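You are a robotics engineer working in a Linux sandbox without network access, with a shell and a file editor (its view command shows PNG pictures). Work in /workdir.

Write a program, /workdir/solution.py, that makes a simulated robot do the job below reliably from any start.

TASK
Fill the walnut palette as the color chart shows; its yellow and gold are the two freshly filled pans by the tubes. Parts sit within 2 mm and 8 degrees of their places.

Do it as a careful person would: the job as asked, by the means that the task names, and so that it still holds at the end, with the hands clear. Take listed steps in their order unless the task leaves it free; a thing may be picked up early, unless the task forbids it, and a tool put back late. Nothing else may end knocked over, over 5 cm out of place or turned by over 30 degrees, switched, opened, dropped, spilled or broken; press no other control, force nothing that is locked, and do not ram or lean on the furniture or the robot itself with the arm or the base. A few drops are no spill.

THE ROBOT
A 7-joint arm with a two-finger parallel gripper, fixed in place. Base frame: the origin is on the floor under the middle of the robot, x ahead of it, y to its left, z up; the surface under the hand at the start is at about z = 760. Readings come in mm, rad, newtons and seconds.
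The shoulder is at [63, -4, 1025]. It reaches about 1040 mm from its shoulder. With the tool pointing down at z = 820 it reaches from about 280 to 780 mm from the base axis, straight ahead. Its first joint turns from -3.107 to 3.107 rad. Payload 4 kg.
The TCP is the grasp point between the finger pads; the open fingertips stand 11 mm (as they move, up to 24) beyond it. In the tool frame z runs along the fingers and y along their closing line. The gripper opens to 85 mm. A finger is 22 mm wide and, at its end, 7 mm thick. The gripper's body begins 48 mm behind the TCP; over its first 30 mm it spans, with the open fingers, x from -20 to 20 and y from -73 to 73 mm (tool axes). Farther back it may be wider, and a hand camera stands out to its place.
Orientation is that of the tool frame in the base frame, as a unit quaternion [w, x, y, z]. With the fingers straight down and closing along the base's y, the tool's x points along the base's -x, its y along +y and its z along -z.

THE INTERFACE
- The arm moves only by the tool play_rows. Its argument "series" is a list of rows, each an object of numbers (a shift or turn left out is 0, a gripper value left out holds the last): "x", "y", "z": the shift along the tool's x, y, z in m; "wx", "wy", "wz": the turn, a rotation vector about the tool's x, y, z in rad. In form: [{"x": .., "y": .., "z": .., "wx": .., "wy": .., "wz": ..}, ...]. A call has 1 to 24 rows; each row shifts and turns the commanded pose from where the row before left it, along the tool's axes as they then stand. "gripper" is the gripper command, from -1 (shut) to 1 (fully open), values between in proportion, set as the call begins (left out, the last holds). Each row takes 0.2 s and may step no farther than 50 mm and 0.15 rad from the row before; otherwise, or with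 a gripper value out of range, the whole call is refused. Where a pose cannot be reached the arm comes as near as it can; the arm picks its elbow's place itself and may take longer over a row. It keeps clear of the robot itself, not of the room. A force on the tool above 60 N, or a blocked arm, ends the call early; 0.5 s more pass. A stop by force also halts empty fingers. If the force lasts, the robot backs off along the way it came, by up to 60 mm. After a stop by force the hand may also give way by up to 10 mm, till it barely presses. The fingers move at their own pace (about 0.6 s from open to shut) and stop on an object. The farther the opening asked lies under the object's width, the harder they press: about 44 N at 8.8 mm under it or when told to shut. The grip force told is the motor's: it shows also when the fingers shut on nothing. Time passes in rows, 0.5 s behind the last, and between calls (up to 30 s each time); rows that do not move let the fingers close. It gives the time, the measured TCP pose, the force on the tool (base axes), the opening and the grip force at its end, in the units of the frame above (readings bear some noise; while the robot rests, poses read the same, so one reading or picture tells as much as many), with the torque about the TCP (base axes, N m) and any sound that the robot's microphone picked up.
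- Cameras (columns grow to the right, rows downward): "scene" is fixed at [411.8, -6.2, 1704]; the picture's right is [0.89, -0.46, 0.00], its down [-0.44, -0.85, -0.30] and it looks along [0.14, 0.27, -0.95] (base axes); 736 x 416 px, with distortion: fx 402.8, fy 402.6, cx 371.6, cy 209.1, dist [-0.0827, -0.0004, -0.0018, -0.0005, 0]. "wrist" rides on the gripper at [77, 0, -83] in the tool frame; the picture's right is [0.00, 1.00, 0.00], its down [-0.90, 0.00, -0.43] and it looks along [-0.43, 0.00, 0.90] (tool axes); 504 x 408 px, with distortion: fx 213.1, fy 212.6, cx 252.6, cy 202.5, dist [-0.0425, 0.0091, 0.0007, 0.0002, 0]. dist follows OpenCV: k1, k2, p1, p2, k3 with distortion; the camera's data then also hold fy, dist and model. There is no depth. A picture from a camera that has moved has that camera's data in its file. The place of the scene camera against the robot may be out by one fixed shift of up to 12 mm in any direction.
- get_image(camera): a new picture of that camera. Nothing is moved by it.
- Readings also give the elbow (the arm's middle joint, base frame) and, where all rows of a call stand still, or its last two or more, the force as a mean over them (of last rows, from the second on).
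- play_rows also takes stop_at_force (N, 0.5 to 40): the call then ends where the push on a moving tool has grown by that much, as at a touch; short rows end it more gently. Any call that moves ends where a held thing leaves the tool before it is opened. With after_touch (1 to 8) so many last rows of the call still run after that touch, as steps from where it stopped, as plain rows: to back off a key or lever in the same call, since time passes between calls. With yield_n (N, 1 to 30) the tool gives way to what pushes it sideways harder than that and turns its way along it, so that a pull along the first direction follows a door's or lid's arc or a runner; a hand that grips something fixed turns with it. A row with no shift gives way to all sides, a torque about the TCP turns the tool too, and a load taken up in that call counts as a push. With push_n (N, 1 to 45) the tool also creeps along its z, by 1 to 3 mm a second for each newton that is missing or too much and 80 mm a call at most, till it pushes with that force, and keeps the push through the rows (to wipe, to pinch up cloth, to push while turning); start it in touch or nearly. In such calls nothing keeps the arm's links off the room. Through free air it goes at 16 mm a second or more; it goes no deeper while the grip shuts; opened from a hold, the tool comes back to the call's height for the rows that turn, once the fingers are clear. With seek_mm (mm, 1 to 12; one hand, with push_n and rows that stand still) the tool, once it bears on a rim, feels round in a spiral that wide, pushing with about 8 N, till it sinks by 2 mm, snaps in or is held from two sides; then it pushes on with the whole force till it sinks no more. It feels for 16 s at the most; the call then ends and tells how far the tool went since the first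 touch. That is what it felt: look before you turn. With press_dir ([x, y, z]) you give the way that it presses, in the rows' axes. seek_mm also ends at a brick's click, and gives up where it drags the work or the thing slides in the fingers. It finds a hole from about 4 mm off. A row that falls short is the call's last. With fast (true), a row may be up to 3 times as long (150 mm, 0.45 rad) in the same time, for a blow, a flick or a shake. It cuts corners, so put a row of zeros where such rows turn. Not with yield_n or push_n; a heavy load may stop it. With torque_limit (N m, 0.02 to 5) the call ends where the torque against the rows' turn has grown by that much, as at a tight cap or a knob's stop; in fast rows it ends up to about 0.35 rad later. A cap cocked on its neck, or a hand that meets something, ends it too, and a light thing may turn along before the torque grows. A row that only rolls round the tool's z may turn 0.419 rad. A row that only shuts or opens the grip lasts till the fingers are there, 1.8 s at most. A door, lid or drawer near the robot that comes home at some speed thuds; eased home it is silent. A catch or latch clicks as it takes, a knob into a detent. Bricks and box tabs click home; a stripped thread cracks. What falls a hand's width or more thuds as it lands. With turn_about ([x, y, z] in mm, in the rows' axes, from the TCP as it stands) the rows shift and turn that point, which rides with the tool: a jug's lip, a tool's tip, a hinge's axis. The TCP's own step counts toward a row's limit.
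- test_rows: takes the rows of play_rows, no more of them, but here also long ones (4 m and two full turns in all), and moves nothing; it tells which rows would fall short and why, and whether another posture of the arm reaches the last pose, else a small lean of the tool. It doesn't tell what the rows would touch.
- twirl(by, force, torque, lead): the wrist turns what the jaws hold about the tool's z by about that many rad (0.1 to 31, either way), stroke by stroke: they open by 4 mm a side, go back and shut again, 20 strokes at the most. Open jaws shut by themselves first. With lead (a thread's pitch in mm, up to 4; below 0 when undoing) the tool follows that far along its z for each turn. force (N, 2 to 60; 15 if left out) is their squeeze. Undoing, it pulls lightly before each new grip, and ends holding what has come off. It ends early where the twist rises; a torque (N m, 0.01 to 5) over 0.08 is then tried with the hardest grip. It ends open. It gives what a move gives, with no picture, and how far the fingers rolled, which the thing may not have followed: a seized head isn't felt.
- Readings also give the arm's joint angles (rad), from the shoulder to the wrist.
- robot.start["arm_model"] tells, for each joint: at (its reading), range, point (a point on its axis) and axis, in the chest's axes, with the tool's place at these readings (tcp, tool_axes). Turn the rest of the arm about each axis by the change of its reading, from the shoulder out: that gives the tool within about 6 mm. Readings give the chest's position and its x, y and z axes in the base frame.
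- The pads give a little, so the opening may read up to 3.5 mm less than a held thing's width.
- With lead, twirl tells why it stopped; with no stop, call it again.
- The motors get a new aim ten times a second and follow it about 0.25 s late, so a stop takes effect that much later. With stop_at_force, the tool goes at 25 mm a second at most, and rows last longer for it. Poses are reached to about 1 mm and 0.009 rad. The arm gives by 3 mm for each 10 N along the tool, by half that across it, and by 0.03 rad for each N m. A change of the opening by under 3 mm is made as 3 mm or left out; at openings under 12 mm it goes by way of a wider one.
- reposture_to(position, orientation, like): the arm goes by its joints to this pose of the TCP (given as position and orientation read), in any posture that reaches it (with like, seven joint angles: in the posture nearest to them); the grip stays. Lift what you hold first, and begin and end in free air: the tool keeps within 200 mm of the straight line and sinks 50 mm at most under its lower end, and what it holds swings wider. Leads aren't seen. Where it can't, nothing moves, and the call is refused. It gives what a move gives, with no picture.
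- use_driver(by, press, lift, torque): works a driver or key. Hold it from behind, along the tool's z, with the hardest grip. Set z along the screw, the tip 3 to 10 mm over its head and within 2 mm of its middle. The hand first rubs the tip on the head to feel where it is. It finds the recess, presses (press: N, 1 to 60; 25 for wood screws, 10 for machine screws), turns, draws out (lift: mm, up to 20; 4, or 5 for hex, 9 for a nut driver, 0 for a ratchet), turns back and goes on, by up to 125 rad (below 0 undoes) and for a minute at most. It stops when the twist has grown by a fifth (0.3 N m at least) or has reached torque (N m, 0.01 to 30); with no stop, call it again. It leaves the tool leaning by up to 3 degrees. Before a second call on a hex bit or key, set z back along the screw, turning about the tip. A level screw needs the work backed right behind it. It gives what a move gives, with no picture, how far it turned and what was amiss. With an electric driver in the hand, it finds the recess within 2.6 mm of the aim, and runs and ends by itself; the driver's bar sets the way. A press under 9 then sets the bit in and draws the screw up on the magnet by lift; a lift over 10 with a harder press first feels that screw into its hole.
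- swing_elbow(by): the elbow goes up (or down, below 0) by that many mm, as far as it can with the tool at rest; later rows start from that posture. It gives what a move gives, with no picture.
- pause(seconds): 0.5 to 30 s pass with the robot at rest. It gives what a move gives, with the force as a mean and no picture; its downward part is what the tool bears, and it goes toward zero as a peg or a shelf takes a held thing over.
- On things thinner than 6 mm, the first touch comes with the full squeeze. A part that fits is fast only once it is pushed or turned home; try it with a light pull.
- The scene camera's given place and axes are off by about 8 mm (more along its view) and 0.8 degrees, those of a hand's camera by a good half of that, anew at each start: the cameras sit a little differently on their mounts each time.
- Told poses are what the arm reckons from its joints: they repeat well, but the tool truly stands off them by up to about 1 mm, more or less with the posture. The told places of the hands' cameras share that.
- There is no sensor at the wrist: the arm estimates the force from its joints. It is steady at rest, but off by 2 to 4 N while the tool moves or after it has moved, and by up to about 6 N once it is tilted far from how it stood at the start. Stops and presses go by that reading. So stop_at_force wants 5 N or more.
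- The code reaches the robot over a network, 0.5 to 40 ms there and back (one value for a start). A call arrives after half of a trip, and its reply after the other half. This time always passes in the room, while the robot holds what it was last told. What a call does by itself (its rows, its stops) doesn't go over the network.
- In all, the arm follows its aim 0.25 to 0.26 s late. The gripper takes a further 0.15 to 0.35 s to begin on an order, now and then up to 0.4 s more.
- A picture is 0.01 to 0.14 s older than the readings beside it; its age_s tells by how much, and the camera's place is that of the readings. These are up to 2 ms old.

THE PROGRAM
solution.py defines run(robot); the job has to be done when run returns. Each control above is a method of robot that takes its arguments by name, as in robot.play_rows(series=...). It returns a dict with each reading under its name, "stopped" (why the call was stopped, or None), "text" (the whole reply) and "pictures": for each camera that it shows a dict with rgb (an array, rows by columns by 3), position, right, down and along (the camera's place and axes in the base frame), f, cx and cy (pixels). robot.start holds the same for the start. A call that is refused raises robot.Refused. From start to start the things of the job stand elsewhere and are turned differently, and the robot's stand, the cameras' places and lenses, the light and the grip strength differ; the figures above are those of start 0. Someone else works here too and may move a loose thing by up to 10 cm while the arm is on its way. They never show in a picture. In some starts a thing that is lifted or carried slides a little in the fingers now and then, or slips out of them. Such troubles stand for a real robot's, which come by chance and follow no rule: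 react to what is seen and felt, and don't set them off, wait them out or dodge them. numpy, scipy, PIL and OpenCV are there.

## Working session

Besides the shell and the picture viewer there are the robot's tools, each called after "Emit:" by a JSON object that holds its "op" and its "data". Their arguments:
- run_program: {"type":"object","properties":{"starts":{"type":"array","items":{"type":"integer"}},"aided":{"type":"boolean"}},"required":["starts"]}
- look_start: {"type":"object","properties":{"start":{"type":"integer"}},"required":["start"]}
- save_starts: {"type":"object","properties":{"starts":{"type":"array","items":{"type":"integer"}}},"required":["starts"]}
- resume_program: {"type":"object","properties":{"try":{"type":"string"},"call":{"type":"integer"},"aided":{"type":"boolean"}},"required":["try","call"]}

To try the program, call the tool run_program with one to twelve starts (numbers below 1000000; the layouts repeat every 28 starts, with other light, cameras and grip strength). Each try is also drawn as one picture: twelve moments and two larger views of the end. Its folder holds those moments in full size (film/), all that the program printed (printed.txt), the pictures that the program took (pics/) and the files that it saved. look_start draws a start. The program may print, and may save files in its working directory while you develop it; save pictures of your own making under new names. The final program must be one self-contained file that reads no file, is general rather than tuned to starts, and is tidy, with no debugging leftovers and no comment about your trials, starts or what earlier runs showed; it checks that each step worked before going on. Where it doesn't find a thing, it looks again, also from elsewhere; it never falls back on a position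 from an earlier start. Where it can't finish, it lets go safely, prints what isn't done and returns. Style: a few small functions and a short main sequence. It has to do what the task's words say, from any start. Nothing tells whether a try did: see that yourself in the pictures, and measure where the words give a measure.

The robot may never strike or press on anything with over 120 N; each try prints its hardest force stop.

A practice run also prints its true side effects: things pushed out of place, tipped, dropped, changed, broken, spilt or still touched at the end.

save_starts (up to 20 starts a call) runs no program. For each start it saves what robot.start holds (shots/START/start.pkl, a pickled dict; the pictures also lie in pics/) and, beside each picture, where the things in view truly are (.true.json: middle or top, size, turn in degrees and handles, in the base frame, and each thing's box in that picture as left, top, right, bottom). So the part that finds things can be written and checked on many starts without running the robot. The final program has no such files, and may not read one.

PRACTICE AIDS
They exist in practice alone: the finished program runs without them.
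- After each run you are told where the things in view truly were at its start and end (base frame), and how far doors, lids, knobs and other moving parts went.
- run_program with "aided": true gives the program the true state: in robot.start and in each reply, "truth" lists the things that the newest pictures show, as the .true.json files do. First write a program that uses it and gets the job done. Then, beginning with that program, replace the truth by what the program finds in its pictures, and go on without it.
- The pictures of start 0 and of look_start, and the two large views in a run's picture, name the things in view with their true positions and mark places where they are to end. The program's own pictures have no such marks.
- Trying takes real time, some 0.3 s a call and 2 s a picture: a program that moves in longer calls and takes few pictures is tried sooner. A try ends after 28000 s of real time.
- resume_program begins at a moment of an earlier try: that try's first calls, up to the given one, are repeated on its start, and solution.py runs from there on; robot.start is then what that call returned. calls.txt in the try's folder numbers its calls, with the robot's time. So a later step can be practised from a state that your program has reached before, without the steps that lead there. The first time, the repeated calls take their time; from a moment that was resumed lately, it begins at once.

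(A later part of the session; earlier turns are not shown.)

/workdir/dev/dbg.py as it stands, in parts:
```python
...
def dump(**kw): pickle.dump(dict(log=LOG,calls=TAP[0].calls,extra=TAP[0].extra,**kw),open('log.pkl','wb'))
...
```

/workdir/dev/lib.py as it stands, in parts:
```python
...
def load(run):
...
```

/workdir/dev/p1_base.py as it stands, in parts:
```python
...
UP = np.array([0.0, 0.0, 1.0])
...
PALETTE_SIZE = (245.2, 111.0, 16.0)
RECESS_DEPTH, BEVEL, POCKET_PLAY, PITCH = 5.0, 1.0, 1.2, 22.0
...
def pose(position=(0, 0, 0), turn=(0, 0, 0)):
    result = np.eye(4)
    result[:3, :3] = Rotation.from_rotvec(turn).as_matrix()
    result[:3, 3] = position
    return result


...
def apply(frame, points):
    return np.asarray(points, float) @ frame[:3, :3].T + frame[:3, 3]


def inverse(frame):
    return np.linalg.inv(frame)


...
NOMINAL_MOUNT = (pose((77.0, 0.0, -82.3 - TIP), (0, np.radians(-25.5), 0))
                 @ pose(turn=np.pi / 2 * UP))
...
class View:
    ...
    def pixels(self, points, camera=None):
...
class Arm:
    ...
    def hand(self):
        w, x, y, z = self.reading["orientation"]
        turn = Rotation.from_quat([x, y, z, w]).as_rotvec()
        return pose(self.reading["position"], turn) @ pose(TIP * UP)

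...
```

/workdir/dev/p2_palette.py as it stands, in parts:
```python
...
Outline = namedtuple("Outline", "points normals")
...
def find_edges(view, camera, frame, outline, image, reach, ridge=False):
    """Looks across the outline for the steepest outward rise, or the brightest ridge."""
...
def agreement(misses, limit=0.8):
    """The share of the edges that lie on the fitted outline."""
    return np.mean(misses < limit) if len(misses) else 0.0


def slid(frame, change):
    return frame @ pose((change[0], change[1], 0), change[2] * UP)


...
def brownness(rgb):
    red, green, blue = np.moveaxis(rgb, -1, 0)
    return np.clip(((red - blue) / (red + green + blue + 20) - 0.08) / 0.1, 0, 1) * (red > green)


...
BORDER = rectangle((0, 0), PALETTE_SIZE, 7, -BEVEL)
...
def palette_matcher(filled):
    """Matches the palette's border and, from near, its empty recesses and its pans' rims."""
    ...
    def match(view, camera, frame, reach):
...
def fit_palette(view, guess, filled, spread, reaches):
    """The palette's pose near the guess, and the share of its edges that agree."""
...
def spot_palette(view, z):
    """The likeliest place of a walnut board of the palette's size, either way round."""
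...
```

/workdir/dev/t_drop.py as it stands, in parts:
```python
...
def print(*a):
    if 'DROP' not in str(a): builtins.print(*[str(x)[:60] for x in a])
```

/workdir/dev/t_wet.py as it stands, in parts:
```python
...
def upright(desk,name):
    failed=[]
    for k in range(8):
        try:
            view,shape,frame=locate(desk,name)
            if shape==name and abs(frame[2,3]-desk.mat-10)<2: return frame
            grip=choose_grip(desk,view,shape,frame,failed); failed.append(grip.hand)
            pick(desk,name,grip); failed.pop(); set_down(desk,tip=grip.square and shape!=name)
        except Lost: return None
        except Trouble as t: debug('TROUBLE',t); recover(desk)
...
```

```bash
cd /workdir/dev; cat p4_job.py
```

```text
# ---------------------------------------------------------------- what is known of the desk

CARRY = 20.0                      # the fingertips travel this high above the palette
VIEW_OPENING, CLEARANCE = 58.0, 7.0
ATTEMPTS, IN_A_ROW = 16, 4        # moves that one part gets, in all and before it has to wait
SPARE_PLACES = ((-185.0, -30.0), (185.0, -30.0))
# How far a survey goes to the palette's sides and front, its height and the hand's turn.
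SURVEYS = ((220, -85, 150, 0), (245, -165, 165, -0.3), (280, -120, 185, 0.3))


class Desk:
    """The palette's pose, the parts seated in it, the one held, and where the others were seen."""

    def __init__(self, arm, palette):
        self.arm = arm
        self.palette = palette
        self.filled = {}              # the frames of the seated parts, in the palette's frame
        self.hold = None
        self.handled = {}             # where the hand last had to do with a part
        self.sightings = []
        self.surveys = 0
        self.attempts = dict.fromkeys(JOB, 0)
        self.failed_grips = []
        self.inspected = True         # nothing was touched since the palette was last inspected

    @property
    def mat(self):
        return self.palette[2, 3] - PALETTE_SIZE[2]

    @property
    def to_do(self):
        return [name for name in JOB if name not in self.filled and self.attempts[name] < ATTEMPTS]

    def on_palette(self, points, margin=0):
        return beyond(apply(inverse(self.palette), points), PALETTE_SIZE) < margin

    def ground(self, view, pixel):
        """The height of what a pan that shows at this pixel stands on."""
        top = self.palette[2, 3] - RECESS_DEPTH / 2
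        return top if self.on_palette(view.on_plane(pixel, top + HALF[2])[0]) else self.mat

    def carried(self, hand):
        """The hand at the height where it, and what it holds, pass over everything."""
        z = self.palette[2, 3] + CARRY
        if self.hold:
            part = PARTS[self.hold.shape]
            z += max(part.size[2] + part.grip[2] - 4, 0)
        return shifted(hand, (z - hand[2, 3]) * UP)

    def over(self, u, v, height, turn=0.0):
        """The hand that has the camera over this point of the palette's frame."""
        yaw = heading(self.palette) + np.pi / 2 + turn
        return camera_over(apply(self.palette, (u, v, height)), yaw)

    def follow_palette(self, view, least=0.55):
        covered = {self.hold.name: None} if self.hold else {}
        palette, share = fit_palette(view, self.palette, self.filled | covered, 1.5, (2.9, 1.5, 1))
        debug("follow", palette[:2, 3].round(1), np.degrees(heading(palette)).round(2), round(share, 2))
        if share < least:
            raise Trouble("the palette is not where it was")
        self.palette = palette

    def check_palette(self):
        try:
            self.follow_palette(self.arm.look_from(self.over(0, 45, 170), FULL_OPENING), 0.75)
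        except Trouble:
            self.palette = find_palette(self.arm, self.palette[2, 3], self.filled,
                                        near=self.palette[:3, 3])

    def loose_parts(self, view):
        """Sightings of parts, but for those that are known to be seated."""
        seats = [self.palette @ frame for frame in self.filled.values()]
        return [sighting for sighting in spot_parts(view, self.ground)
                if all(apart(sighting.frame, place) > 8 for place in seats)]

    def survey(self):
        """Looks over the whole work area, each time from somewhat other places."""
        side, front, height, turn = SURVEYS[self.surveys % len(SURVEYS)]
        self.surveys += 1
        self.sightings = []
        for u, v in ((-side, front), (0, front), (side, front), (side, 35), (0, 35), (-side, 35),
                     (30 - side, 160), (0, 160), (side - 30, 160)):
            view = self.arm.look_from(self.over(u, v, height, turn), FULL_OPENING)
            self.sightings += self.loose_parts(view)
            if "brush" not in self.filled and v < 100:
                self.sightings += spot_brush(view, self.palette @ pose((u, v, -5)))
        if "brush" not in self.filled:
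            view = self.arm.look_from(self.over(0, 10, 280, turn))
            self.sightings += spot_brush(view, shifted(self.palette, -5 * UP))

    def likeliest(self, name, sightings=None):
        """The best sighting of a part, or of a fallen pan near where it was handled."""
        def doubt(sighting):
            if sighting.name == name:
                return sighting.doubt
            if sighting.name in FALLEN and sighting.name.pan == PARTS[name].size:
                away = apart(sighting.frame, self.handled[name]) if name in self.handled else np.inf
                return sighting.doubt + away / 40 if away < 200 else np.inf
            return np.inf

        best = min(self.sightings if sightings is None else sightings, key=doubt, default=None)
        return best if best is not None and doubt(best) < np.inf else None

    def forget(self, sighting):
        """Drops a sighting and those like it."""
        self.sightings = [other for other in self.sightings if other.name != sighting.name
                          or apart(other.frame, sighting.frame) > 15]

    def note(self, name, frame):
        """Remembers where the hand has left a part."""
        self.handled[name] = frame
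        self.sightings = [Sighting(name, frame, 0.0)] + [
            other for other in self.sightings if other.name != name and other.name not in FALLEN]


def facing_outward(frame, name):
    """The yaw along the part's x that twists the wrist least."""
    return azimuth(frame[:3, 3]) if name == "dish" else row_yaw(frame)


def sight(desk, name):
    """Goes to look straight down on a part; returns that view and its sighting there."""
    surveys = desk.surveys
    for _ in range(8):
        while desk.likeliest(name) is None and desk.surveys < surveys + 2:
            desk.check_palette()
            desk.survey()
        guess = desk.likeliest(name)
        if guess is None:
            break
        desk.forget(guess)
        above = apply(guess.frame, (PARTS[name].grip[0], 0, 0))
        above[2] = desk.palette[2, 3] + 130
        view = desk.arm.look_from(camera_over(above, facing_outward(guess.frame, name))
                                  @ pose((25, 0, 0)), VIEW_OPENING)
        sighting = guess if name == "brush" else desk.likeliest(name, desk.loose_parts(view))
        debug("sight", name, sighting and (sighting.name, round(sighting.doubt, 1), (sighting.frame[:2, 3] - guess.frame[:2, 3]).round()))
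        if sighting is not None:
            if apart(sighting.frame, guess.frame) < 25:
                return view, sighting
            desk.sightings.append(sighting._replace(doubt=0.0))
    raise Lost("it is not to be seen")


def levelled(desk, shape, frame):
    """A frame that is nearly level is made so, and put on the mat or desk if it is near them."""
    size = PARTS[shape].size
    if tilt(frame) > (0.3 if shape in FALLEN else 0.55 * MAT_THICKNESS / max(size)):
        return frame
    x, y, z = frame[:3, 3]
    for ground in (desk.mat, desk.mat - MAT_THICKNESS):
        if abs(ground + size[2] - z) < 2:
            z = ground + size[2]
    return pose((x, y, z), heading(frame) * UP)


def locate(desk, name):
    """Measures a part from above and from where the hand stands over it, the brush also from aside.

    Returns the view from above, the shape as which the part lies, and its frame.
    """
    above, (shape, guess, _) = sight(desk, name)
    views = [above]
    if name == "brush":
        inward = np.sign(apply(inverse(above.hand), desk.palette[:3, 3])[1])
        views.append(desk.arm.look_from(above.hand @ pose((0, 70 * inward, 0))))
    over = hand_pose(apply(guess, PARTS[name].grip), facing_outward(guess, name))
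    views.append(desk.arm.look_from(desk.carried(over)))
    frame = levelled(desk, shape, measure(views, shape, guess))
    if shape in FALLEN:
        frame = paint_toward_x(views[-1], name, shape, frame)
    return above, shape, frame


# ---------------------------------------------------------------- gripping

# frame is the part's frame, turned so that the fingers close along its y: in the base
# frame for a Grip, in the hand's for a Hold. A square grip lets the part go into its
# place, or a fallen pan be tipped over, as it is held.
Grip = namedtuple("Grip", "shape hand frame turn width square cost")
Hold = namedtuple("Hold", "name shape frame turn width")

FINGERS_DOWN = pose(turn=(np.pi, 0, 0))
MOST_TWIST = 2.9
TIPPING, HEAD_START = 0.96, 0.42  # the hand's lean as it tips a pan, and as it takes one face down


def clutter(desk, view, shape, frame, points):
    """How surely another thing stands at each of these points near a part."""
    part = PARTS[shape]
    local = apply(inverse(frame), points)
    found = 1.0 * (desk.on_palette(points) & (points[..., 2] < desk.palette[2, 3] - 3))
    if shape != "brush":
        def white_at(places):
            return np.median(whiteness(view.sample(view.pixels(apply(frame, places)))))

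        rim = part.outline.points - part.outline.normals * (shape not in POCKETS)
        white = max(white_at(rim), 1.8 * white_at(circle((0, 0), 45, 60).points))
        tops = np.concatenate([points[..., :2], np.full_like(points[..., 2:], frame[2, 3])], -1)
        colors = view.sample(view.pixels(tops))
        others = np.clip((whiteness(colors) / white - 0.7) / 0.15, 0, 1)
        others += 0.3 * brownness(colors) * ~desk.on_palette(points, 5)
        own = (np.linalg.norm(local[..., :2], axis=-1) - DISH[0] / 2 if shape == "dish"
               else beyond(local, part.size))
        found += others * (own > 2)
        brush = desk.likeliest("brush")
        if brush is not None and "brush" not in desk.filled:
            found += beyond(apply(inverse(brush.frame), points), (BRUSH[0], 22)) < 0
    return found


def finger_room(width):
    """Points of the hand's frame that the fingertips need free, with a margin."""
    across = width / 2 + np.arange(0.5, CLEARANCE / 2 + FINGER_THICKNESS + 2)
    along = np.arange(-FINGER_WIDTH / 2 - 1.5, FINGER_WIDTH / 2 + 2)
    x, y = np.meshgrid(along, np.r_[-across, across])
    return np.stack([x, y, 0 * x], -1)


def seating_turn(name):
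    """A pan or the dish goes in with the camera toward the palette's middle."""
    return np.pi * (PARTS[name].seat[0, 3] > -10)


def roomy_shifts(desk, name):
    """The shifts of the fingers on a pan that keep them clear of the pans seated beside it."""
    x, y = PARTS[name].seat[:2, 3]
    beside = [pocket for other, pocket in POCKETS.items()
              if other in desk.filled and pocket.centre[1] == y]
    gaps = {shift: min([3.0] + [abs(pocket.centre[0] - x - shift * np.cos(seating_turn(name)))
                                - (pocket.size[0] + FINGER_WIDTH) / 2 for pocket in beside])
            for shift in (0, -2, 2, -4, 4)}
    return [shift for shift, gap in gaps.items() if gap > max(gaps.values()) - 0.5]


def gripping_hand(shape, frame, turn, shift, pitch):
    """The hand for a grip so turned and shifted; it follows the part's tilt across the fingers."""
    turned = frame @ pose(PARTS[shape].grip) @ pose(turn=turn * UP)
    tips = apply(turned, (shift, 0, 0))
    roll = np.clip(np.arcsin(turned[2, 1]), -0.4, 0.4)
    yaw = wrap(np.arctan2(-turned[0, 1], turned[1, 1]) - azimuth(tips))
    yaw = azimuth(tips) + np.clip(yaw, -MOST_TWIST, MOST_TWIST)
    return within_reach(pose(tips, yaw * UP) @ pose(turn=(roll, pitch, 0)) @ FINGERS_DOWN)


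def grips(desk, view, shape, frame):
    """The ways to grip a part, each with what speaks against it."""
    steps = {"brush": 2, "dish": 16}.get(shape, 4)
    for turn in np.arange(steps) * 2 * np.pi / steps:
        crosswise = steps == 4 and abs(np.sin(turn)) > 0.5
        turned, width = frame @ pose(turn=turn * UP), PARTS[shape].size[0 if crosswise else 1]
        for shift in (0, -2, 2, -4, 4, -7, 7) if steps == 4 else (0,):
            if shape in FALLEN:
                square = ((turn, shift) == (0, 4) and tilt(frame) < 0.3
                          and not desk.on_palette(frame[:3, 3], 10))
                hand = gripping_hand(shape, frame, turn, shift,
                                     HEAD_START * (square and shape.posture == "face"))
            else:
                hand = gripping_hand(shape, frame, turn, shift, 0)
                level = max(tilt(hand), tilt(frame)) < np.radians(12 if shape == "brush" else 2.5)
                square = level and not crosswise and shift in roomy_shifts(desk, shape)
            blocked = clutter(desk, view, shape, frame, apply(hand, finger_room(width))).sum()
            cost = (blocked + 12 * (not square) + 150 * turned[2, 1] ** 2 + abs(shift)
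                    + 2 * twist(hand) + 100 * (twist(hand) > 2.6 and shape not in FALLEN))
            yield Grip(shape, hand, turned, turn, width, square, cost)


def choose_grip(desk, view, shape, frame):
    """The best grip, shunning those that are like the ones that failed."""
    def cost(grip):
        likes = [max(1 - apart(grip.hand, hand) / 16, 0) for hand in desk.failed_grips
                 if abs(grip.hand[:3, 1] @ hand[:3, 1]) > 0.95]
        return grip.cost + 20 * sum(likes)

    grip = min(grips(desk, view, shape, frame), key=cost)
    debug("grip", shape, round(grip.turn, 1), apply(inverse(grip.frame), grip.hand[:3, 3]).round(1), grip.square, round(grip.cost), round(np.degrees(tilt(grip.hand))))
    return grip


def way_out(desk, view, shape, frame):
    """A short level step that takes a loose pan off whatever stands right beside it."""
    if shape not in POCKETS or desk.on_palette(frame[:3, 3]):
        return np.zeros(3)
    around = rectangle((0, 0), np.add(PARTS[shape].size, 7), 2)
    push = -clutter(desk, view, shape, frame, apply(frame, around.points)) @ around.normals
    push = frame[:3, :3] @ push * (1, 1, 0)
    return 3 * push / max(np.linalg.norm(push), 2)


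def holding(arm, width):
    return width - 4 < arm.opening < width + 3


def pick(desk, name, grip, step_aside):
    """Grips a part where it lies, draws it aside and lifts it."""
    arm = desk.arm
    depth = -PARTS[grip.shape].grip[2] + FINGER_WIDTH / 2 * np.sin(tilt(grip.hand))
    arm.move(desk.carried(grip.hand @ pose(-(depth + 9) * UP)), opening=grip.width + CLEARANCE)
    arm.move(grip.hand @ pose(-(depth + 9) * UP), step=10)
    arm.move(grip.hand @ pose(-(depth + 3.5) * UP), step=4)
    desk.note(name, grip.frame @ pose(turn=-grip.turn * UP))
    desk.inspected = False
    short = arm.feel(grip.hand)
    if short > 2.5:
        debug("touched", short)
        raise Trouble("the fingers met something on their way down")
    if short > 0.8:
        arm.move(arm.hand @ pose(-0.8 * UP))
    arm.set_opening(max(grip.width - 10, 0))
    held = inverse(arm.hand) @ grip.frame
    debug("held", held[:3, 3].round(1), round(arm.opening, 1))
    if not holding(arm, grip.width):
        raise Trouble("the fingers did not close on it")
    desk.hold = Hold(name, grip.shape, shifted(held, (0, -held[1, 3], 0)), grip.turn, grip.width)
    if np.linalg.norm(step_aside) > 1:
        debug("aside", step_aside.round(1))
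        arm.move(shifted(arm.hand, step_aside + 0.5 * UP), step=1)
    arm.move(desk.carried(arm.hand), step=12)


def let_go(desk):
    """Eases the fingers open and lifts them clear."""
    arm, hold = desk.arm, desk.hold
    if hold:
        part = arm.hand @ hold.frame @ pose(turn=-hold.turn * UP)
        place = np.minimum(part[:3, 3], (np.inf, np.inf, desk.palette[2, 3]))
        desk.note(hold.name, pose(place, heading(part) * UP))
    desk.hold, opening = None, arm.opening
    for wider in (3.2, CLEARANCE):
        arm.set_opening(min(opening + wider, FULL_OPENING))
    arm.move(desk.carried(arm.hand), step=10, exact=False)


# ---------------------------------------------------------------- putting down

def spare_place(desk, lean):
    """The middle of the roomiest patch of bare mat at the nearer end of the palette."""
    for u, v in sorted(SPARE_PLACES, key=lambda place: apart(
            desk.palette @ pose((*place, 0)), desk.arm.hand)):
        upright = desk.over(u, v + 20, 132)
        tips = np.maximum(upright[:3, 3], desk.carried(upright)[:3, 3])
        desk.arm.move(hand_pose(tips, heading(upright), lean), step=20, exact=False)
        middle = desk.palette @ pose((u, v, -10))
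        grid = np.arange(-70.0, 71)
        rgb, seen = desk.arm.look().top_view(middle, grid, grid)
        rgb = cv2.GaussianBlur(rgb, (0, 0), 1)
        plain = np.ptp(rgb, axis=-1) < 0.3 * rgb.max(axis=-1)
        step = cv2.morphologyEx(whiteness(rgb), cv2.MORPH_GRADIENT, np.ones((5, 5)))
        bare = np.pad(seen & plain & (step < 0.3 * whiteness(rgb)), 1)
        room = cv2.distanceTransform(np.uint8(bare), cv2.DIST_L2, 5)[1:-1, 1:-1]
        row, column = np.unravel_index(room.argmax(), room.shape)
        debug("spare", room.max(), u + grid[column], v + grid[row])
        if room.max() > 25:
            break
    return np.r_[apply(middle, (grid[column], grid[row], 0))[:2], desk.mat]


def tipping_hand(place, yaw):
    """The hand leant far over, camera up, as near to this yaw as leaves the arm room."""
    def merit(turn):
        wrist = apply(hands[turn], (0, 0, -WRIST))
        return min(np.linalg.norm(wrist - SHOULDER), 360) - 10 * abs(turn)

    hands = {turn: hand_pose(place, yaw + turn) @ pose(turn=(0, TIPPING, 0))
             for turn in np.radians(np.arange(-90, 91, 15))}
    return hands[max(hands, key=merit)]


def set_down(desk, tip=False):
    """Lays the held part on a bare patch of the mat, level or tipped over, to be gripped anew."""
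    arm, hold, size = desk.arm, desk.hold, PARTS[desk.hold.shape].size
    yaw = heading(desk.palette) + np.pi / 2
    lean = turn_between((hand_pose((0, 0, 0), yaw) @ hold.frame)[:3, 2], UP)
    lean *= 0 if tip else min(1, 0.3 / (np.linalg.norm(lean) + 1e-9))
    place = spare_place(desk, lean)
    hand = tipping_hand(place, yaw) if tip else hand_pose(place, yaw, lean)
    corners = np.array([(x, y, -1) for x in (-0.5, 0.5) for y in (-0.5, 0.5)]) * size
    if hold.width != size[1]:
        corners = corners[:, (1, 0, 2)]
    hand = shifted(hand, (desk.mat - 1 - apply(hand @ hold.frame, corners)[:, 2].min()) * UP)
    arm.move(desk.carried(hand), shifted(hand, 10 * UP), step=15)
    arm.feel(hand)
    debug("down", arm.hand[:3, 3].round(1), np.round(arm.reading["joint angles"], 1))
    let_go(desk)


def seating_hand(desk):
    """The hand that has the held part in its place."""
    hold = desk.hold
    turn = hold.turn if hold.name == "brush" else seating_turn(hold.name)
    return desk.palette @ PARTS[hold.name].seat @ pose(turn=turn * UP) @ inverse(hold.frame)


def insert(desk):
    """Lowers the held part till it, or the fingers, nearly bear on the palette."""
    arm = desk.arm
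    for _ in range(2):
        arm.move(desk.carried(seating_hand(desk)), step=15 if desk.hold.name in WET else 35)
        view = arm.look()
        desk.follow_palette(view)
        debug_drift(view, desk.hold)
        home = seating_hand(desk)
        for height in (12, 7.5):
            arm.move(shifted(home, height * UP), step=5)
        lowest = home[2, 3] - FINGER_WIDTH / 2 * np.sin(tilt(home))
        goal = shifted(home, max(desk.palette[2, 3] - lowest, 0.9) * UP)
        short = arm.feel(goal)
        debug("insert", desk.hold.name, (goal[:3, 3] - arm.hand[:3, 3]).round(1), round(arm.hand[2, 3] - home[2, 3], 1), np.round(arm.reading["wrist_force"]))
        if short < 1.5:
            return
        arm.move(desk.carried(goal), step=8)
    raise Trouble("it does not go into its place")


def in_place(desk, name, frame):
    """Whether a part with this frame lies in its place."""
    off = inverse(desk.palette @ PARTS[name].seat) @ frame
    turn = {"dish": 0, "brush": wrap(heading(off))}.get(name, wrap(heading(off), np.pi))
    return (abs(off[:3, 3]) < (2, 2, 2.5)).all() and max(abs(turn), tilt(off)) < np.radians(7)


def seen_seated(desk, view, name):
    """Whether the view shows a part in its place; if so, it is put down as filled."""
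    frame, misses = fit_part([view], name, desk.palette @ PARTS[name].seat,
                             (2, 2, 1e-3, 1e-4, 1e-4, 0.05), (3, 1.5, 1.5 * PARTS[name].sharp))
    debug("seated", name, (inverse(desk.palette @ PARTS[name].seat) @ frame)[:3, 3].round(1), round(agreement(misses, 1), 2), len(misses))
    if agreement(misses, 1) < 0.8 or not in_place(desk, name, frame):
        return False
    desk.filled[name] = inverse(desk.palette) @ frame
    return True


# ---------------------------------------------------------------- the job

def next_part(desk):
    """First what lies about on the palette, last the wet pans, which a jolt would upset.

    Of the rest, half pans come first, beginning with those on the spare places. The others
    follow in the chart's order, so that no whole pan has to go between two others.
    """
    def rank(name):
        sighting, spare = desk.likeliest(name), np.inf
        if sighting is not None and PARTS[name].size == HALF:
            spare = min(apart(sighting.frame, desk.palette @ pose((*place, 0)))
                        for place in SPARE_PLACES)
        astray = sighting is not None and desk.on_palette(sighting.frame[:3, 3])
        return not astray, name in WET, desk.attempts[name] // IN_A_ROW, spare

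    return min(desk.to_do, key=rank)


def attempt(desk, name):
    """Moves a part once: into its place if it can be gripped squarely, else onto the mat."""
    view, shape, frame = locate(desk, name)
    if shape == name and in_place(desk, name, frame):
        desk.filled[name] = PARTS[name].seat
        return
    grip = choose_grip(desk, view, shape, frame)
    desk.failed_grips.append(grip.hand)
    pick(desk, name, grip, way_out(desk, view, shape, frame))
    desk.failed_grips.pop()
    if shape != name or not grip.square:
        set_down(desk, tip=grip.square)
        return
    insert(desk)
    let_go(desk)
    desk.note(name, desk.palette @ PARTS[name].seat)
    view = desk.arm.look_from(desk.carried(desk.arm.hand), FULL_OPENING)
    desk.follow_palette(view)
    if not seen_seated(desk, view, name):
        raise Trouble("it is not seen in its place")


def free_hand(desk):
    """Puts down what the hand still holds, and lifts it clear."""
    arm = desk.arm
    arm.play([{"x": 0.0}] * 2)
    if desk.hold and holding(arm, desk.hold.width):
        arm.move(desk.carried(arm.hand), step=12, exact=False)
        set_down(desk)
    else:
        let_go(desk)


def inspect(desk):
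    """Looks along the palette and strikes off the parts that are not seen in their places."""
    desk.check_palette()
    unchecked = list(desk.filled)
    for u in (-110, -45, 20, 85):
        view = desk.arm.look_from(desk.over(u, 50, 130), FULL_OPENING)
        desk.follow_palette(view, 0)
        unchecked = [name for name in unchecked
                     if abs(u - PARTS[name].seat[0, 3]) > 66 or not seen_seated(desk, view, name)]
    for name in unchecked:
        del desk.filled[name]
        desk.note(name, desk.palette @ PARTS[name].seat)
    desk.inspected = True


def recover(desk):
    """Frees the hand, also if the part slips on the way, and sees what the mishap has done."""
    try:
        free_hand(desk)
    except Trouble:
        free_hand(desk)
    inspect(desk)
```

```bash
cd /workdir/dev; cat p5_main.py dbg.py t_job.py t_drop.py lib.py final.py build.sh build_drop.sh
```

```text
def prepare(arm):
    """Finds the palette and fits the camera's place to it, anew if the views disagree."""
    arm.take_posture()
    z = NOMINAL_DESK + MAT_THICKNESS + PALETTE_SIZE[2]
    for _ in range(3):
        try:
            return Desk(arm, calibrate(arm, find_palette(arm, z, {})))
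        except Trouble as trouble:
            print(f"palette: {trouble}")
    raise Lost("the palette's place is not known")


def work(desk):
    """Moves one part after another, till an inspection leaves nothing to do."""
    desk.survey()
    while desk.to_do:
        name = next_part(desk)
        desk.attempts[name] += 1
        try:
            attempt(desk, name)
        except Lost as trouble:
            print(f"{name}: {trouble}")
            desk.attempts[name] += IN_A_ROW
        except Trouble as trouble:
            print(f"{name}: {trouble}")
            debug("TROUBLE", name, trouble)
            recover(desk)
        if not desk.to_do and not desk.inspected:
            inspect(desk)


def withdraw(arm, desk):
    """Lays down what is still held and raises the open hand."""
    try:
        if desk and desk.hold:
            free_hand(desk)
        arm.move(shifted(arm.hand, 60 * UP), exact=False)
        arm.move(shifted(arm.hand, 60 * UP), opening=FULL_OPENING, exact=False)
    except (Trouble, arm.robot.Refused) as trouble:
        print(f"The hand is not clear: {trouble}")


def run(robot):
    arm, desk = Arm(robot), None
    try:
        desk = prepare(arm)
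        work(desk)
    except (Trouble, robot.Refused) as trouble:
        print(f"Stopped: {trouble}")
    withdraw(arm, desk)
    missing = [name for name in JOB if not desk or name not in desk.filled]
    print(f"Not done: {', '.join(missing)}" if missing else "The palette is filled.")


# ---- development only
import pickle, time
LOG=[];TAG=[''];TAP=[None];LAST={}
def debug(*a):
    open("debug.txt","a").write(f"[{TAP[0].n} p{len(LOG)-1}] "+" ".join(map(str,a)).replace('np.float64','')+"\n")
def debug_color(f,c): pass
def debug_drift(view, hold):
    guess = view.hand @ hold.frame
    frame, misses = fit_part([view], hold.name, guess, (3, 0.01, 0.01, 1e-4, 1e-4, 1e-4), (3, 1.5))
    LOG[-1]['hold']=(hold.name,hold.frame)
    tr=[t for t in LOG[-1]['truth'] or [] if tkey(t['name'])==hold.name]
    debug("drift", hold.name, round(apply(inverse(guess), frame[:3, 3])[0], 2), round(agreement(misses,1),2), len(misses),
          'true',[(apply(inverse(guess),t['centre'])+(0,0,5)).round(1).tolist()+[t['tilt']] for t in tr])
def tkey(n): return 'yellow' if 'aryl' in n else 'gold' if 'quin' in n else n.split()[0]
class Tap:
    def __init__(s,r): s._r=r; s.start=r.start; s.Refused=r.Refused; s.last=r.start; s.n=0; TAP[0]=s; s.pos={}; s.calls=[]; s.extra=[]
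    def __getattr__(s,k):
        f=getattr(s._r,k)
        def g(**kw):
            out=f(**kw); s.n+=1
            if k=='get_image':
                LOG.append(dict(n=s.n,pic=dict(out['pictures'][kw['camera']]),truth=out.get('truth'),opening=s.last['gripper_width'],joints=s.last['joint angles'],tag=TAG[0]))
            elif 'position' in out:
                s.last=out
                s.calls.append((s.n,out['position'],out['orientation'],out['gripper_width'],out['gripper_force'],out['wrist_force'],out['stopped'],out.get('truth')));s.extra.append((s.n,k,kw,out['joint angles'],out['elbow'],out['text']))
                if out['stopped'] and 'as much as was asked' not in out['stopped']: debug('  !!',k,out['stopped'][:200])
                if 'sound' in out['text'] or 'thud' in out['text']: debug('  SOUND',out['text'][-200:])
            for t in out.get('truth') or []:
                p=np.array(t['centre']); q=s.pos.get(t['name'])
                if q is not None and np.linalg.norm(p-q[0])>2.5 and np.linalg.norm(p-np.array(s.last['position'])+25*UP)>20 and not q[1]:
                    debug('  MOVED',t['name'],q[0],p,t['tilt'])
                s.pos[t['name']]=(p,np.linalg.norm(p-np.array(s.last['position'])+25*UP)<20)
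            return out
        return g
def dump(**kw): pickle.dump(dict(log=LOG,calls=TAP[0].calls,extra=TAP[0].extra,**kw),open('log.pkl','wb'))
def report(desk): debug('palette',desk.palette[:3,3].round(1),np.degrees(heading(desk.palette)))
_run, _work = run, work
KEEP = {}
def work(desk):
    KEEP['desk'] = desk
    _work(desk)
def run(robot):
    robot = Tap(robot)
    try:
        _run(robot)
    finally:
        desk = KEEP.get('desk')
        dump(mount=desk and desk.arm.mount, palette=desk and desk.palette)

_insert = insert
DROPPED = set(); RNG = [None]
def insert(desk):
    arm, name = desk.arm, desk.hold.name
    if RNG[0] is None: RNG[0] = np.random.default_rng(int(abs(desk.palette[0,3])*1000))
    rng = RNG[0]
    if name not in DROPPED:
        DROPPED.add(name)
        if rng.random() < 0.5:
            hands = path(arm.hand, desk.carried(seating_hand(desk)), 5)
            ks = [k for k, h in enumerate(hands) if desk.on_palette(h[:3, 3], 15)]
            k = rng.choice(ks)
            arm.move(hands[max(k - 6, 0)])
            try: arm.move(hands[min(k + 6, len(hands) - 1)], opening=arm.opening + 4.5, step=15 if name in WET else 35)
            except Trouble: pass
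            debug("DROP", name, apply(inverse(desk.palette), arm.hand[:3, 3]).round())
            raise Trouble("DROP")
    _insert(desk)
import builtins
def print(*a):
    if 'DROP' not in str(a): builtins.print(*[str(x)[:60] for x in a])
import glob,pickle,sys,os,time
for f in sorted(glob.glob('/workdir/dev/p[0-9]_*.py')): exec(compile(open(f).read(),f,'exec'))
def debug(*a): pass
np.set_printoptions(suppress=True,linewidth=200,precision=2)
def load(run):
    d=pickle.load(open(f'/workdir/runs/{run}/log.pkl','rb'))
    from types import SimpleNamespace as NS
    for l in d['log']:
        if l['pic']['rgb'].shape[1]!=504: l['view']=View(l['pic']); continue
        c=[c for c in d['calls'] if c[0]<l['n']][-1]; w,x,y,z=c[2]
        P=pose(c[1],Rotation.from_quat([x,y,z,w]).as_rotvec())@pose(TIP*UP)
        l['view']=View(l['pic'],NS(hand=P,mount=d['mount'],opening=l['opening']))
    return d
def save(n,im): cv2.imwrite(n,np.ascontiguousarray(np.clip(im,0,255).astype(np.uint8)[...,::-1]))
def tile(ims,n):
    ims=list(ims)+[np.zeros_like(ims[0])]*(-len(ims)%n)
    return np.vstack([np.hstack(ims[i:i+n]) for i in range(0,len(ims),n)])
COL=[]
def debug_color(f,c): COL.append((f[:3,3],c))
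def recal(d):
    vs=[l['view'] for l in d['log'] if l['tag']=='cal']
    d['mount'],d['palette']=fit_mount(vs,d['mount'],d['palette'])
    for l in d['log']: l['view']=View(l['pic'],d['mount'],l['opening'])
    return d
import glob,re,ast,collections
parts=[open(f).read().strip('\n') for f in sorted(glob.glob('/workdir/dev/p[0-9]_*.py'))]
src='\n\n\n'.join(parts)+'\n'
src=''.join(l for l in src.splitlines(True) if not re.match(r'\s*debug(_drift)?\(',l))
assert 'debug' not in src
t=ast.parse(src)
loads=collections.Counter(n.id for n in ast.walk(t) if isinstance(n,ast.Name) and isinstance(n.ctx,ast.Load))
attrs=collections.Counter(n.attr for n in ast.walk(t) if isinstance(n,ast.Attribute) and isinstance(n.ctx,ast.Load))
for n in ast.walk(t):
    if isinstance(n,(ast.FunctionDef,ast.ClassDef)) and not loads[n.name] and not attrs[n.name] and n.name not in('run','__init__'): print('unused',n.name)
    if isinstance(n,ast.FunctionDef):
        st={m.id for m in ast.walk(n) if isinstance(m,ast.Name) and isinstance(m.ctx,ast.Store)}|{a.arg for a in n.args.args}
        ld={m.id for m in ast.walk(n) if isinstance(m,ast.Name) and isinstance(m.ctx,ast.Load)}
        if st-ld-{'_'}: print('unused in',n.name,st-ld-{'_'})
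for n in t.body:
    if isinstance(n,ast.Assign):
        for m in ast.walk(n.targets[0]):
            if isinstance(m,ast.Name) and not loads[m.id]: print('unused',m.id)
for i,l in enumerate(src.splitlines()):
    if len(l)>100: print('long',i,l)
open('/workdir/solution.py','w').write(src); print(len(src.splitlines()),'lines')
cd /workdir/dev; cat p[0-9]_*.py dbg.py t_job.py > ../solution.py; python3 -m pyflakes ../solution.py 2>/dev/null | head; python3 -c "import ast;ast.parse(open('../solution.py').read())"
cd /workdir/dev; cat p[0-9]_*.py dbg.py t_job.py t_drop.py > ../solution.py; python3 -c "import ast;ast.parse(open('../solution.py').read())"
```

```bash
cd /workdir; cat /tmp/m2.py; cat /tmp/s11.py; cat /tmp/c1.py; ls runs | tail -50; head -30 runs/036_start2003/debug.txt
```

```text
exec(open('/workdir/dev/lib.py').read())
def debug(*a): print(*a)
np.set_printoptions(precision=3)
d=load('036_start2003'); vs=[l['view'] for l in d['log'][1:6]]
v=d['log'][0]['view']; _,g=spot_palette(v,782)
pal=max([fit_palette(v,slid(g,(0,0,t)),{},10,(12,5,2,1.5)) for t in (0,np.pi)],key=lambda f:f[1])[0]
print(pal[:3,3],np.degrees(heading(pal)))
for M in (NOMINAL_MOUNT,NOMINAL_MOUNT@pose((0,8,0)),NOMINAL_MOUNT@pose((0,8,-10))):
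  for reaches in ((14,),(14,6),(14,6,2,1.2,1),(20,14,10,6,4,2,1.2,1)):
    def place(change, view): return view.hand @ M @ pose(change[3:6], change[6:]), slid(pal, change)
    c,m=fit_outline(vs,place,palette_matcher({}),[8,8,0.03]+[6]*3+[0.015]*3,reaches); print(reaches,c,round(agreement(m),2),np.median(m).round(2))
exec(open('/workdir/dev/lib.py').read())
d=load(sys.argv[1])
ii=[int(a) for a in sys.argv[2:]]
save('/tmp/a.png',tile([d['log'][i]['view'].rgb for i in ii],3))
import pickle,sys,numpy as np
np.set_printoptions(suppress=True,linewidth=200,precision=1)
d=pickle.load(open(f'/workdir/runs/{sys.argv[1]}/log.pkl','rb'))
a,b=int(sys.argv[2]),int(sys.argv[3]); keys=sys.argv[4:]
for n,p,q,w,f,F,st,tr in d['calls']:
    if a<=n<=b:
        print(n,np.array(p)-[0,0,23.7],round(w,1),round(f,1),np.array(F),(st or '')[:40],[(t['name'][:6],t['centre'],t.get('tilt'),t.get('turn')) for t in tr or [] if any(k in t['name'] for k in keys)])
024_start44
024_start45
024_start46
024_start47
025_start40
026_start40
027_start40
028_start40
029_start40
030_start40
030_start43
030_start44
030_start48
030_start49
030_start50
030_start51
030_start52
030_start53
030_start54
030_start55
030_start72
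031_start1008
031_start1009
031_start1010
031_start1011
031_start1012
031_start1013
031_start1014
031_start1015
031_start1016
031_start1017
031_start1018
031_start1019
032_start1008
032_start1017
034_start1008
035_start1008
035_start1017
035_start250001
035_start400444
035_start654321
035_start77777
035_start888001
035_start999999
036_start2001
036_start2002
036_start2003
036_start2004
036_start2005
036_start2006
[3 p0] palette 0.665538 [(0.5636942675159236), (0.8375796178343949)]
[13 p5] mount [ 1.6354e+00 -7.0660e-01 -1.8000e-03 -8.8450e+00 -2.7341e+00  8.6710e-01
 -1.9000e-03  5.6000e-02  3.0600e-02] 0.5407220822837951 0.735235607861908
[16 p6] palette 0.665538 [(0.5955414012738853), (0.821656050955414)]
[26 p11] mount [-2.0153e+00 -9.4840e-01 -4.5000e-03 -8.3799e+00  9.4100e-01  2.5494e+00
  7.0000e-04  5.3800e-02  2.7400e-02] 0.43291139240506327 0.8844764299066186
[29 p12] palette 0.665538 [(0.554140127388535), (0.8471337579617835)]
[39 p17] mount [-3.0721e+00 -7.9420e-01 -8.0000e-04 -7.3874e+00  1.4531e+00  2.8622e+00
 -4.4000e-03  4.7700e-02  2.3300e-02] 0.5029436501261564 0.7974136193971693
```

```bash
cd /workdir; cat > /tmp/m3.py <<'E'
import os; os.environ['OMP_NUM_THREADS']='1'
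exec(open('/workdir/dev/lib.py').read())
from multiprocessing import Pool
def fo(views, place, match, spread, reaches, nfev):
    def misses(change):
        parts = []
        for view, edges in zip(views, found):
            camera, frame = place(change, view)
            gaps = view.pixels(apply(frame, edges.points), camera) - edges.pixels
            parts.append((gaps * edges.across).sum(axis=1))
        return np.concatenate(parts)
    change, spread = np.zeros(len(spread)), np.array(spread, float)
    for reach in reaches:
        found = [match(view, *place(change, view), reach) for view in views]
        change = least_squares(lambda c: np.r_[misses(c) / max(0.35, reach / 3), c / spread],
                               change, loss="soft_l1", x_scale=spread, max_nfev=nfev).x
    return change, abs(misses(change))
CFG=[((14,6,2,1.2,1),12),((14,6,2,1.2,1),60),((20,14,10,6,4,2,1.2,1),12),((20,14,10,6,4,2,1.2,1),60)]
def job(run):
    try: d=pickle.load(open(f'/workdir/runs/{run}/log.pkl','rb'))
    except Exception: return
    d=load(run) if d['mount'] is not None else None
    if d is None:
        import types
        d0=pickle.load(open(f'/workdir/runs/{run}/log.pkl','rb')); d0['mount']=NOMINAL_MOUNT
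        pickle.dump(d0,open(f'/workdir/runs/{run}/log.pkl','wb')); d=load(run)
    if d['log'][0]['view'].hand is None: return
    vs=[l['view'] for l in d['log'][1:6]]
    if any(v.hand is None for v in vs): return
    rng=np.random.default_rng(1); out=[]
    for k in range(3):
        M=d['mount']@pose(rng.normal(0,5,3),rng.normal(0,0.01,3))
        v=d['log'][0]['view']; v.camera=v.hand@M
        _,g=spot_palette(v,782)
        pal=max([fit_palette(v,slid(g,(0,0,t)),{},10,(12,5,2,1.5)) for t in (0,np.pi)],key=lambda f:f[1])[0]
        def place(change, view): return view.hand @ M @ pose(change[3:6], change[6:]), slid(pal, change)
        out.append([round(agreement(fo(vs,place,palette_matcher({}),[8,8,0.03]+[6]*3+[0.015]*3,*c)[1]),2) for c in CFG])
    print(run,np.array(out).tolist(),flush=True)
runs=[r.split('/')[-1] for r in sorted(glob.glob('/workdir/runs/03[056]_*'))]
with Pool(2) as p: p.map(job,runs,1)
E
time python3 /tmp/m3.py
```

```text
030_start43 [[0.85, 0.85, 0.84, 0.84], [0.84, 0.84, 0.85, 0.85], [0.85, 0.85, 0.85, 0.85]]
030_start40 [[0.88, 0.88, 0.88, 0.88], [0.88, 0.88, 0.88, 0.88], [0.88, 0.88, 0.88, 0.88]]
030_start44 [[0.88, 0.88, 0.88, 0.88], [0.89, 0.89, 0.88, 0.88], [0.88, 0.88, 0.88, 0.88]]
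030_start48 [[0.89, 0.89, 0.89, 0.89], [0.89, 0.89, 0.89, 0.89], [0.89, 0.89, 0.89, 0.89]]
030_start49 [[0.91, 0.91, 0.91, 0.91], [0.91, 0.91, 0.91, 0.91], [0.91, 0.91, 0.91, 0.91]]
030_start50 [[0.87, 0.87, 0.87, 0.87], [0.87, 0.87, 0.87, 0.87], [0.87, 0.87, 0.87, 0.87]]
030_start51 [[0.83, 0.83, 0.82, 0.82], [0.82, 0.82, 0.82, 0.82], [0.82, 0.82, 0.82, 0.82]]
030_start52 [[0.93, 0.93, 0.93, 0.93], [0.93, 0.93, 0.93, 0.93], [0.93, 0.93, 0.93, 0.93]]
030_start53 [[0.87, 0.87, 0.87, 0.87], [0.87, 0.87, 0.87, 0.87], [0.87, 0.87, 0.87, 0.87]]
030_start54 [[0.82, 0.82, 0.82, 0.82], [0.82, 0.82, 0.82, 0.82], [0.82, 0.82, 0.82, 0.82]]
030_start55 [[0.88, 0.88, 0.88, 0.88], [0.88, 0.88, 0.88, 0.88], [0.88, 0.88, 0.88, 0.88]]
030_start72 [[0.83, 0.83, 0.83, 0.83], [0.83, 0.83, 0.84, 0.84], [0.83, 0.83, 0.83, 0.83]]
035_start1008 [[0.87, 0.87, 0.87, 0.87], [0.87, 0.87, 0.87, 0.87], [0.87, 0.87, 0.87, 0.87]]
035_start1017 [[0.93, 0.93, 0.93, 0.93], [0.93, 0.93, 0.93, 0.93], [0.93, 0.93, 0.93, 0.93]]
035_start400444 [[0.89, 0.89, 0.89, 0.89], [0.89, 0.89, 0.89, 0.89], [0.89, 0.89, 0.89, 0.89]]
035_start654321 [[0.88, 0.88, 0.88, 0.88], [0.88, 0.88, 0.88, 0.88], [0.88, 0.88, 0.88, 0.88]]
035_start77777 [[0.9, 0.9, 0.9, 0.9], [0.9, 0.9, 0.9, 0.9], [0.9, 0.9, 0.9, 0.9]]
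035_start888001 [[0.89, 0.89, 0.89, 0.89], [0.89, 0.89, 0.89, 0.89], [0.89, 0.89, 0.89, 0.89]]
035_start999999 [[0.89, 0.89, 0.89, 0.89], [0.9, 0.9, 0.89, 0.89], [0.89, 0.89, 0.9, 0.9]]
036_start2001 [[0.89, 0.89, 0.89, 0.89], [0.89, 0.89, 0.89, 0.89], [0.89, 0.89, 0.89, 0.89]]
036_start2002 [[0.86, 0.86, 0.87, 0.87], [0.86, 0.86, 0.86, 0.86], [0.86, 0.86, 0.86, 0.86]]
036_start2003 [[0.82, 0.82, 0.82, 0.82], [0.82, 0.82, 0.82, 0.82], [0.56, 0.56, 0.82, 0.82]]
036_start2004 [[0.88, 0.88, 0.88, 0.88], [0.88, 0.88, 0.88, 0.88], [0.88, 0.88, 0.88, 0.88]]
036_start2005 [[0.87, 0.87, 0.88, 0.88], [0.87, 0.87, 0.87, 0.87], [0.87, 0.87, 0.87, 0.87]]
036_start2006 [[0.86, 0.86, 0.86, 0.86], [0.85, 0.85, 0.86, 0.86], [0.85, 0.85, 0.86, 0.86]]
real	2m20.754s
user	4m18.543s
sys	0m10.189s
```

```bash
cd /workdir; python3 /tmp/s11.py 036_start2003 0 1 2 3 4 5
```

```text
(no output)
```

View /tmp/a.png

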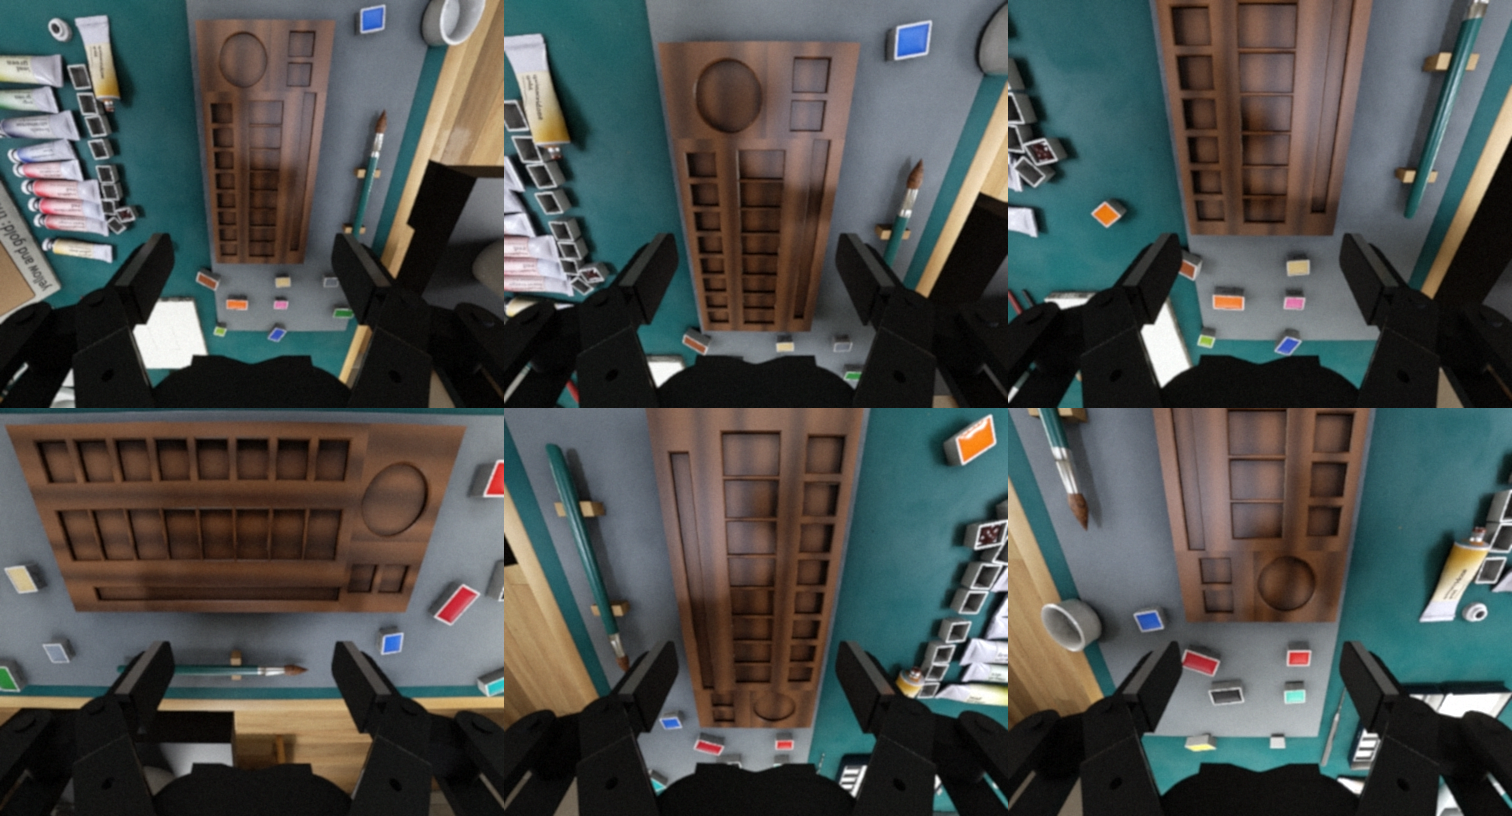

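```bash
cd /workdir; cp -r dev dev_bak4; python3 - <<'E'
import re
s=open('/tmp/m3.py').read()
s=s.replace("CFG=[((14,6,2,1.2,1),12),((14,6,2,1.2,1),60),((20,14,10,6,4,2,1.2,1),12),((20,14,10,6,4,2,1.2,1),60)]",
'''CFG=[((14,6,2,1.2,1),12),((20,14,10,6,4,2,1.2,1),12)]
pm0=palette_matcher
def pm1(filled):
    m=pm0(filled)
    def match(view,camera,frame,reach):
        if reach<3: return m(view,camera,frame,reach)
        eye = apply(inverse(frame), camera[:3, 3])
        facing = ((eye - BORDER.points) * BORDER.normals).sum(axis=1) > -2
        foot = BORDER.points - np.outer(facing, (PALETTE_SIZE[2] - BEVEL) * UP)
        return find_edges(view, camera, frame, Outline(foot, BORDER.normals), np.float32(-brownness(view.rgb)), reach)
    return match
''')
s=s.replace("palette_matcher({}),[8,8,0.03]","pm({}),[8,8,0.03]").replace("for c in CFG])","for pm in (pm0,pm1) for c in CFG])")
s=s.replace("for k in range(3):","for k in range(8):").replace("rng.normal(0,5,3),rng.normal(0,0.01,3)","rng.normal(0,7,3),rng.normal(0,0.015,3)")
s=s.replace("print(run,np.array(out).tolist(),flush=True)","o=np.array(out);print(run,o.min(0),(o<o.max()-0.04).sum(0),flush=True)")
open('/tmp/m4.py','w').write(s)
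E
time python3 /tmp/m4.py
```

```text
030_start43 [0.44 0.37 0.43 0.52] [3 2 4 2]
030_start40 [0.32 0.33 0.4  0.45] [4 3 4 1]
030_start48 [0.41 0.44 0.45 0.49] [4 2 4 2]
030_start44 [0.48 0.43 0.45 0.48] [4 2 3 2]
030_start49 [0.52 0.34 0.44 0.49] [3 2 3 2]
030_start50 [0.5  0.55 0.46 0.51] [4 2 4 2]
030_start51 [0.42 0.56 0.4  0.37] [3 2 4 2]
030_start52 [0.61 0.38 0.47 0.46] [3 2 4 2]
030_start53 [0.52 0.45 0.42 0.41] [4 2 3 2]
030_start54 [0.43 0.38 0.37 0.39] [4 2 4 2]
030_start55 [0.39 0.34 0.36 0.42] [4 2 4 2]
030_start72 [0.31 0.33 0.39 0.4 ] [4 2 4 2]
035_start1008 [0.49 0.43 0.44 0.45] [4 3 3 2]
035_start1017 [0.6  0.45 0.47 0.49] [3 2 4 2]
035_start400444 [0.43 0.43 0.45 0.44] [4 2 4 2]
035_start654321 [0.53 0.42 0.38 0.43] [4 2 4 2]
035_start77777 [0.46 0.35 0.39 0.41] [4 3 8 8]
035_start888001 [0.44 0.45 0.47 0.41] [3 2 3 2]
035_start999999 [0.51 0.4  0.4  0.44] [4 2 4 2]
036_start2001 [0.41 0.39 0.4  0.48] [4 2 3 2]
036_start2002 [0.36 0.43 0.43 0.43] [3 2 4 2]
036_start2003 [0.49 0.38 0.35 0.39] [5 4 5 3]
036_start2004 [0.37 0.33 0.42 0.42] [3 3 7 8]
036_start2005 [0.45 0.45 0.42 0.44] [3 2 3 2]
036_start2006 [0.48 0.35 0.34 0.48] [4 2 4 2]
real	6m39.652s
user	12m26.962s
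sys	0m16.129s
```

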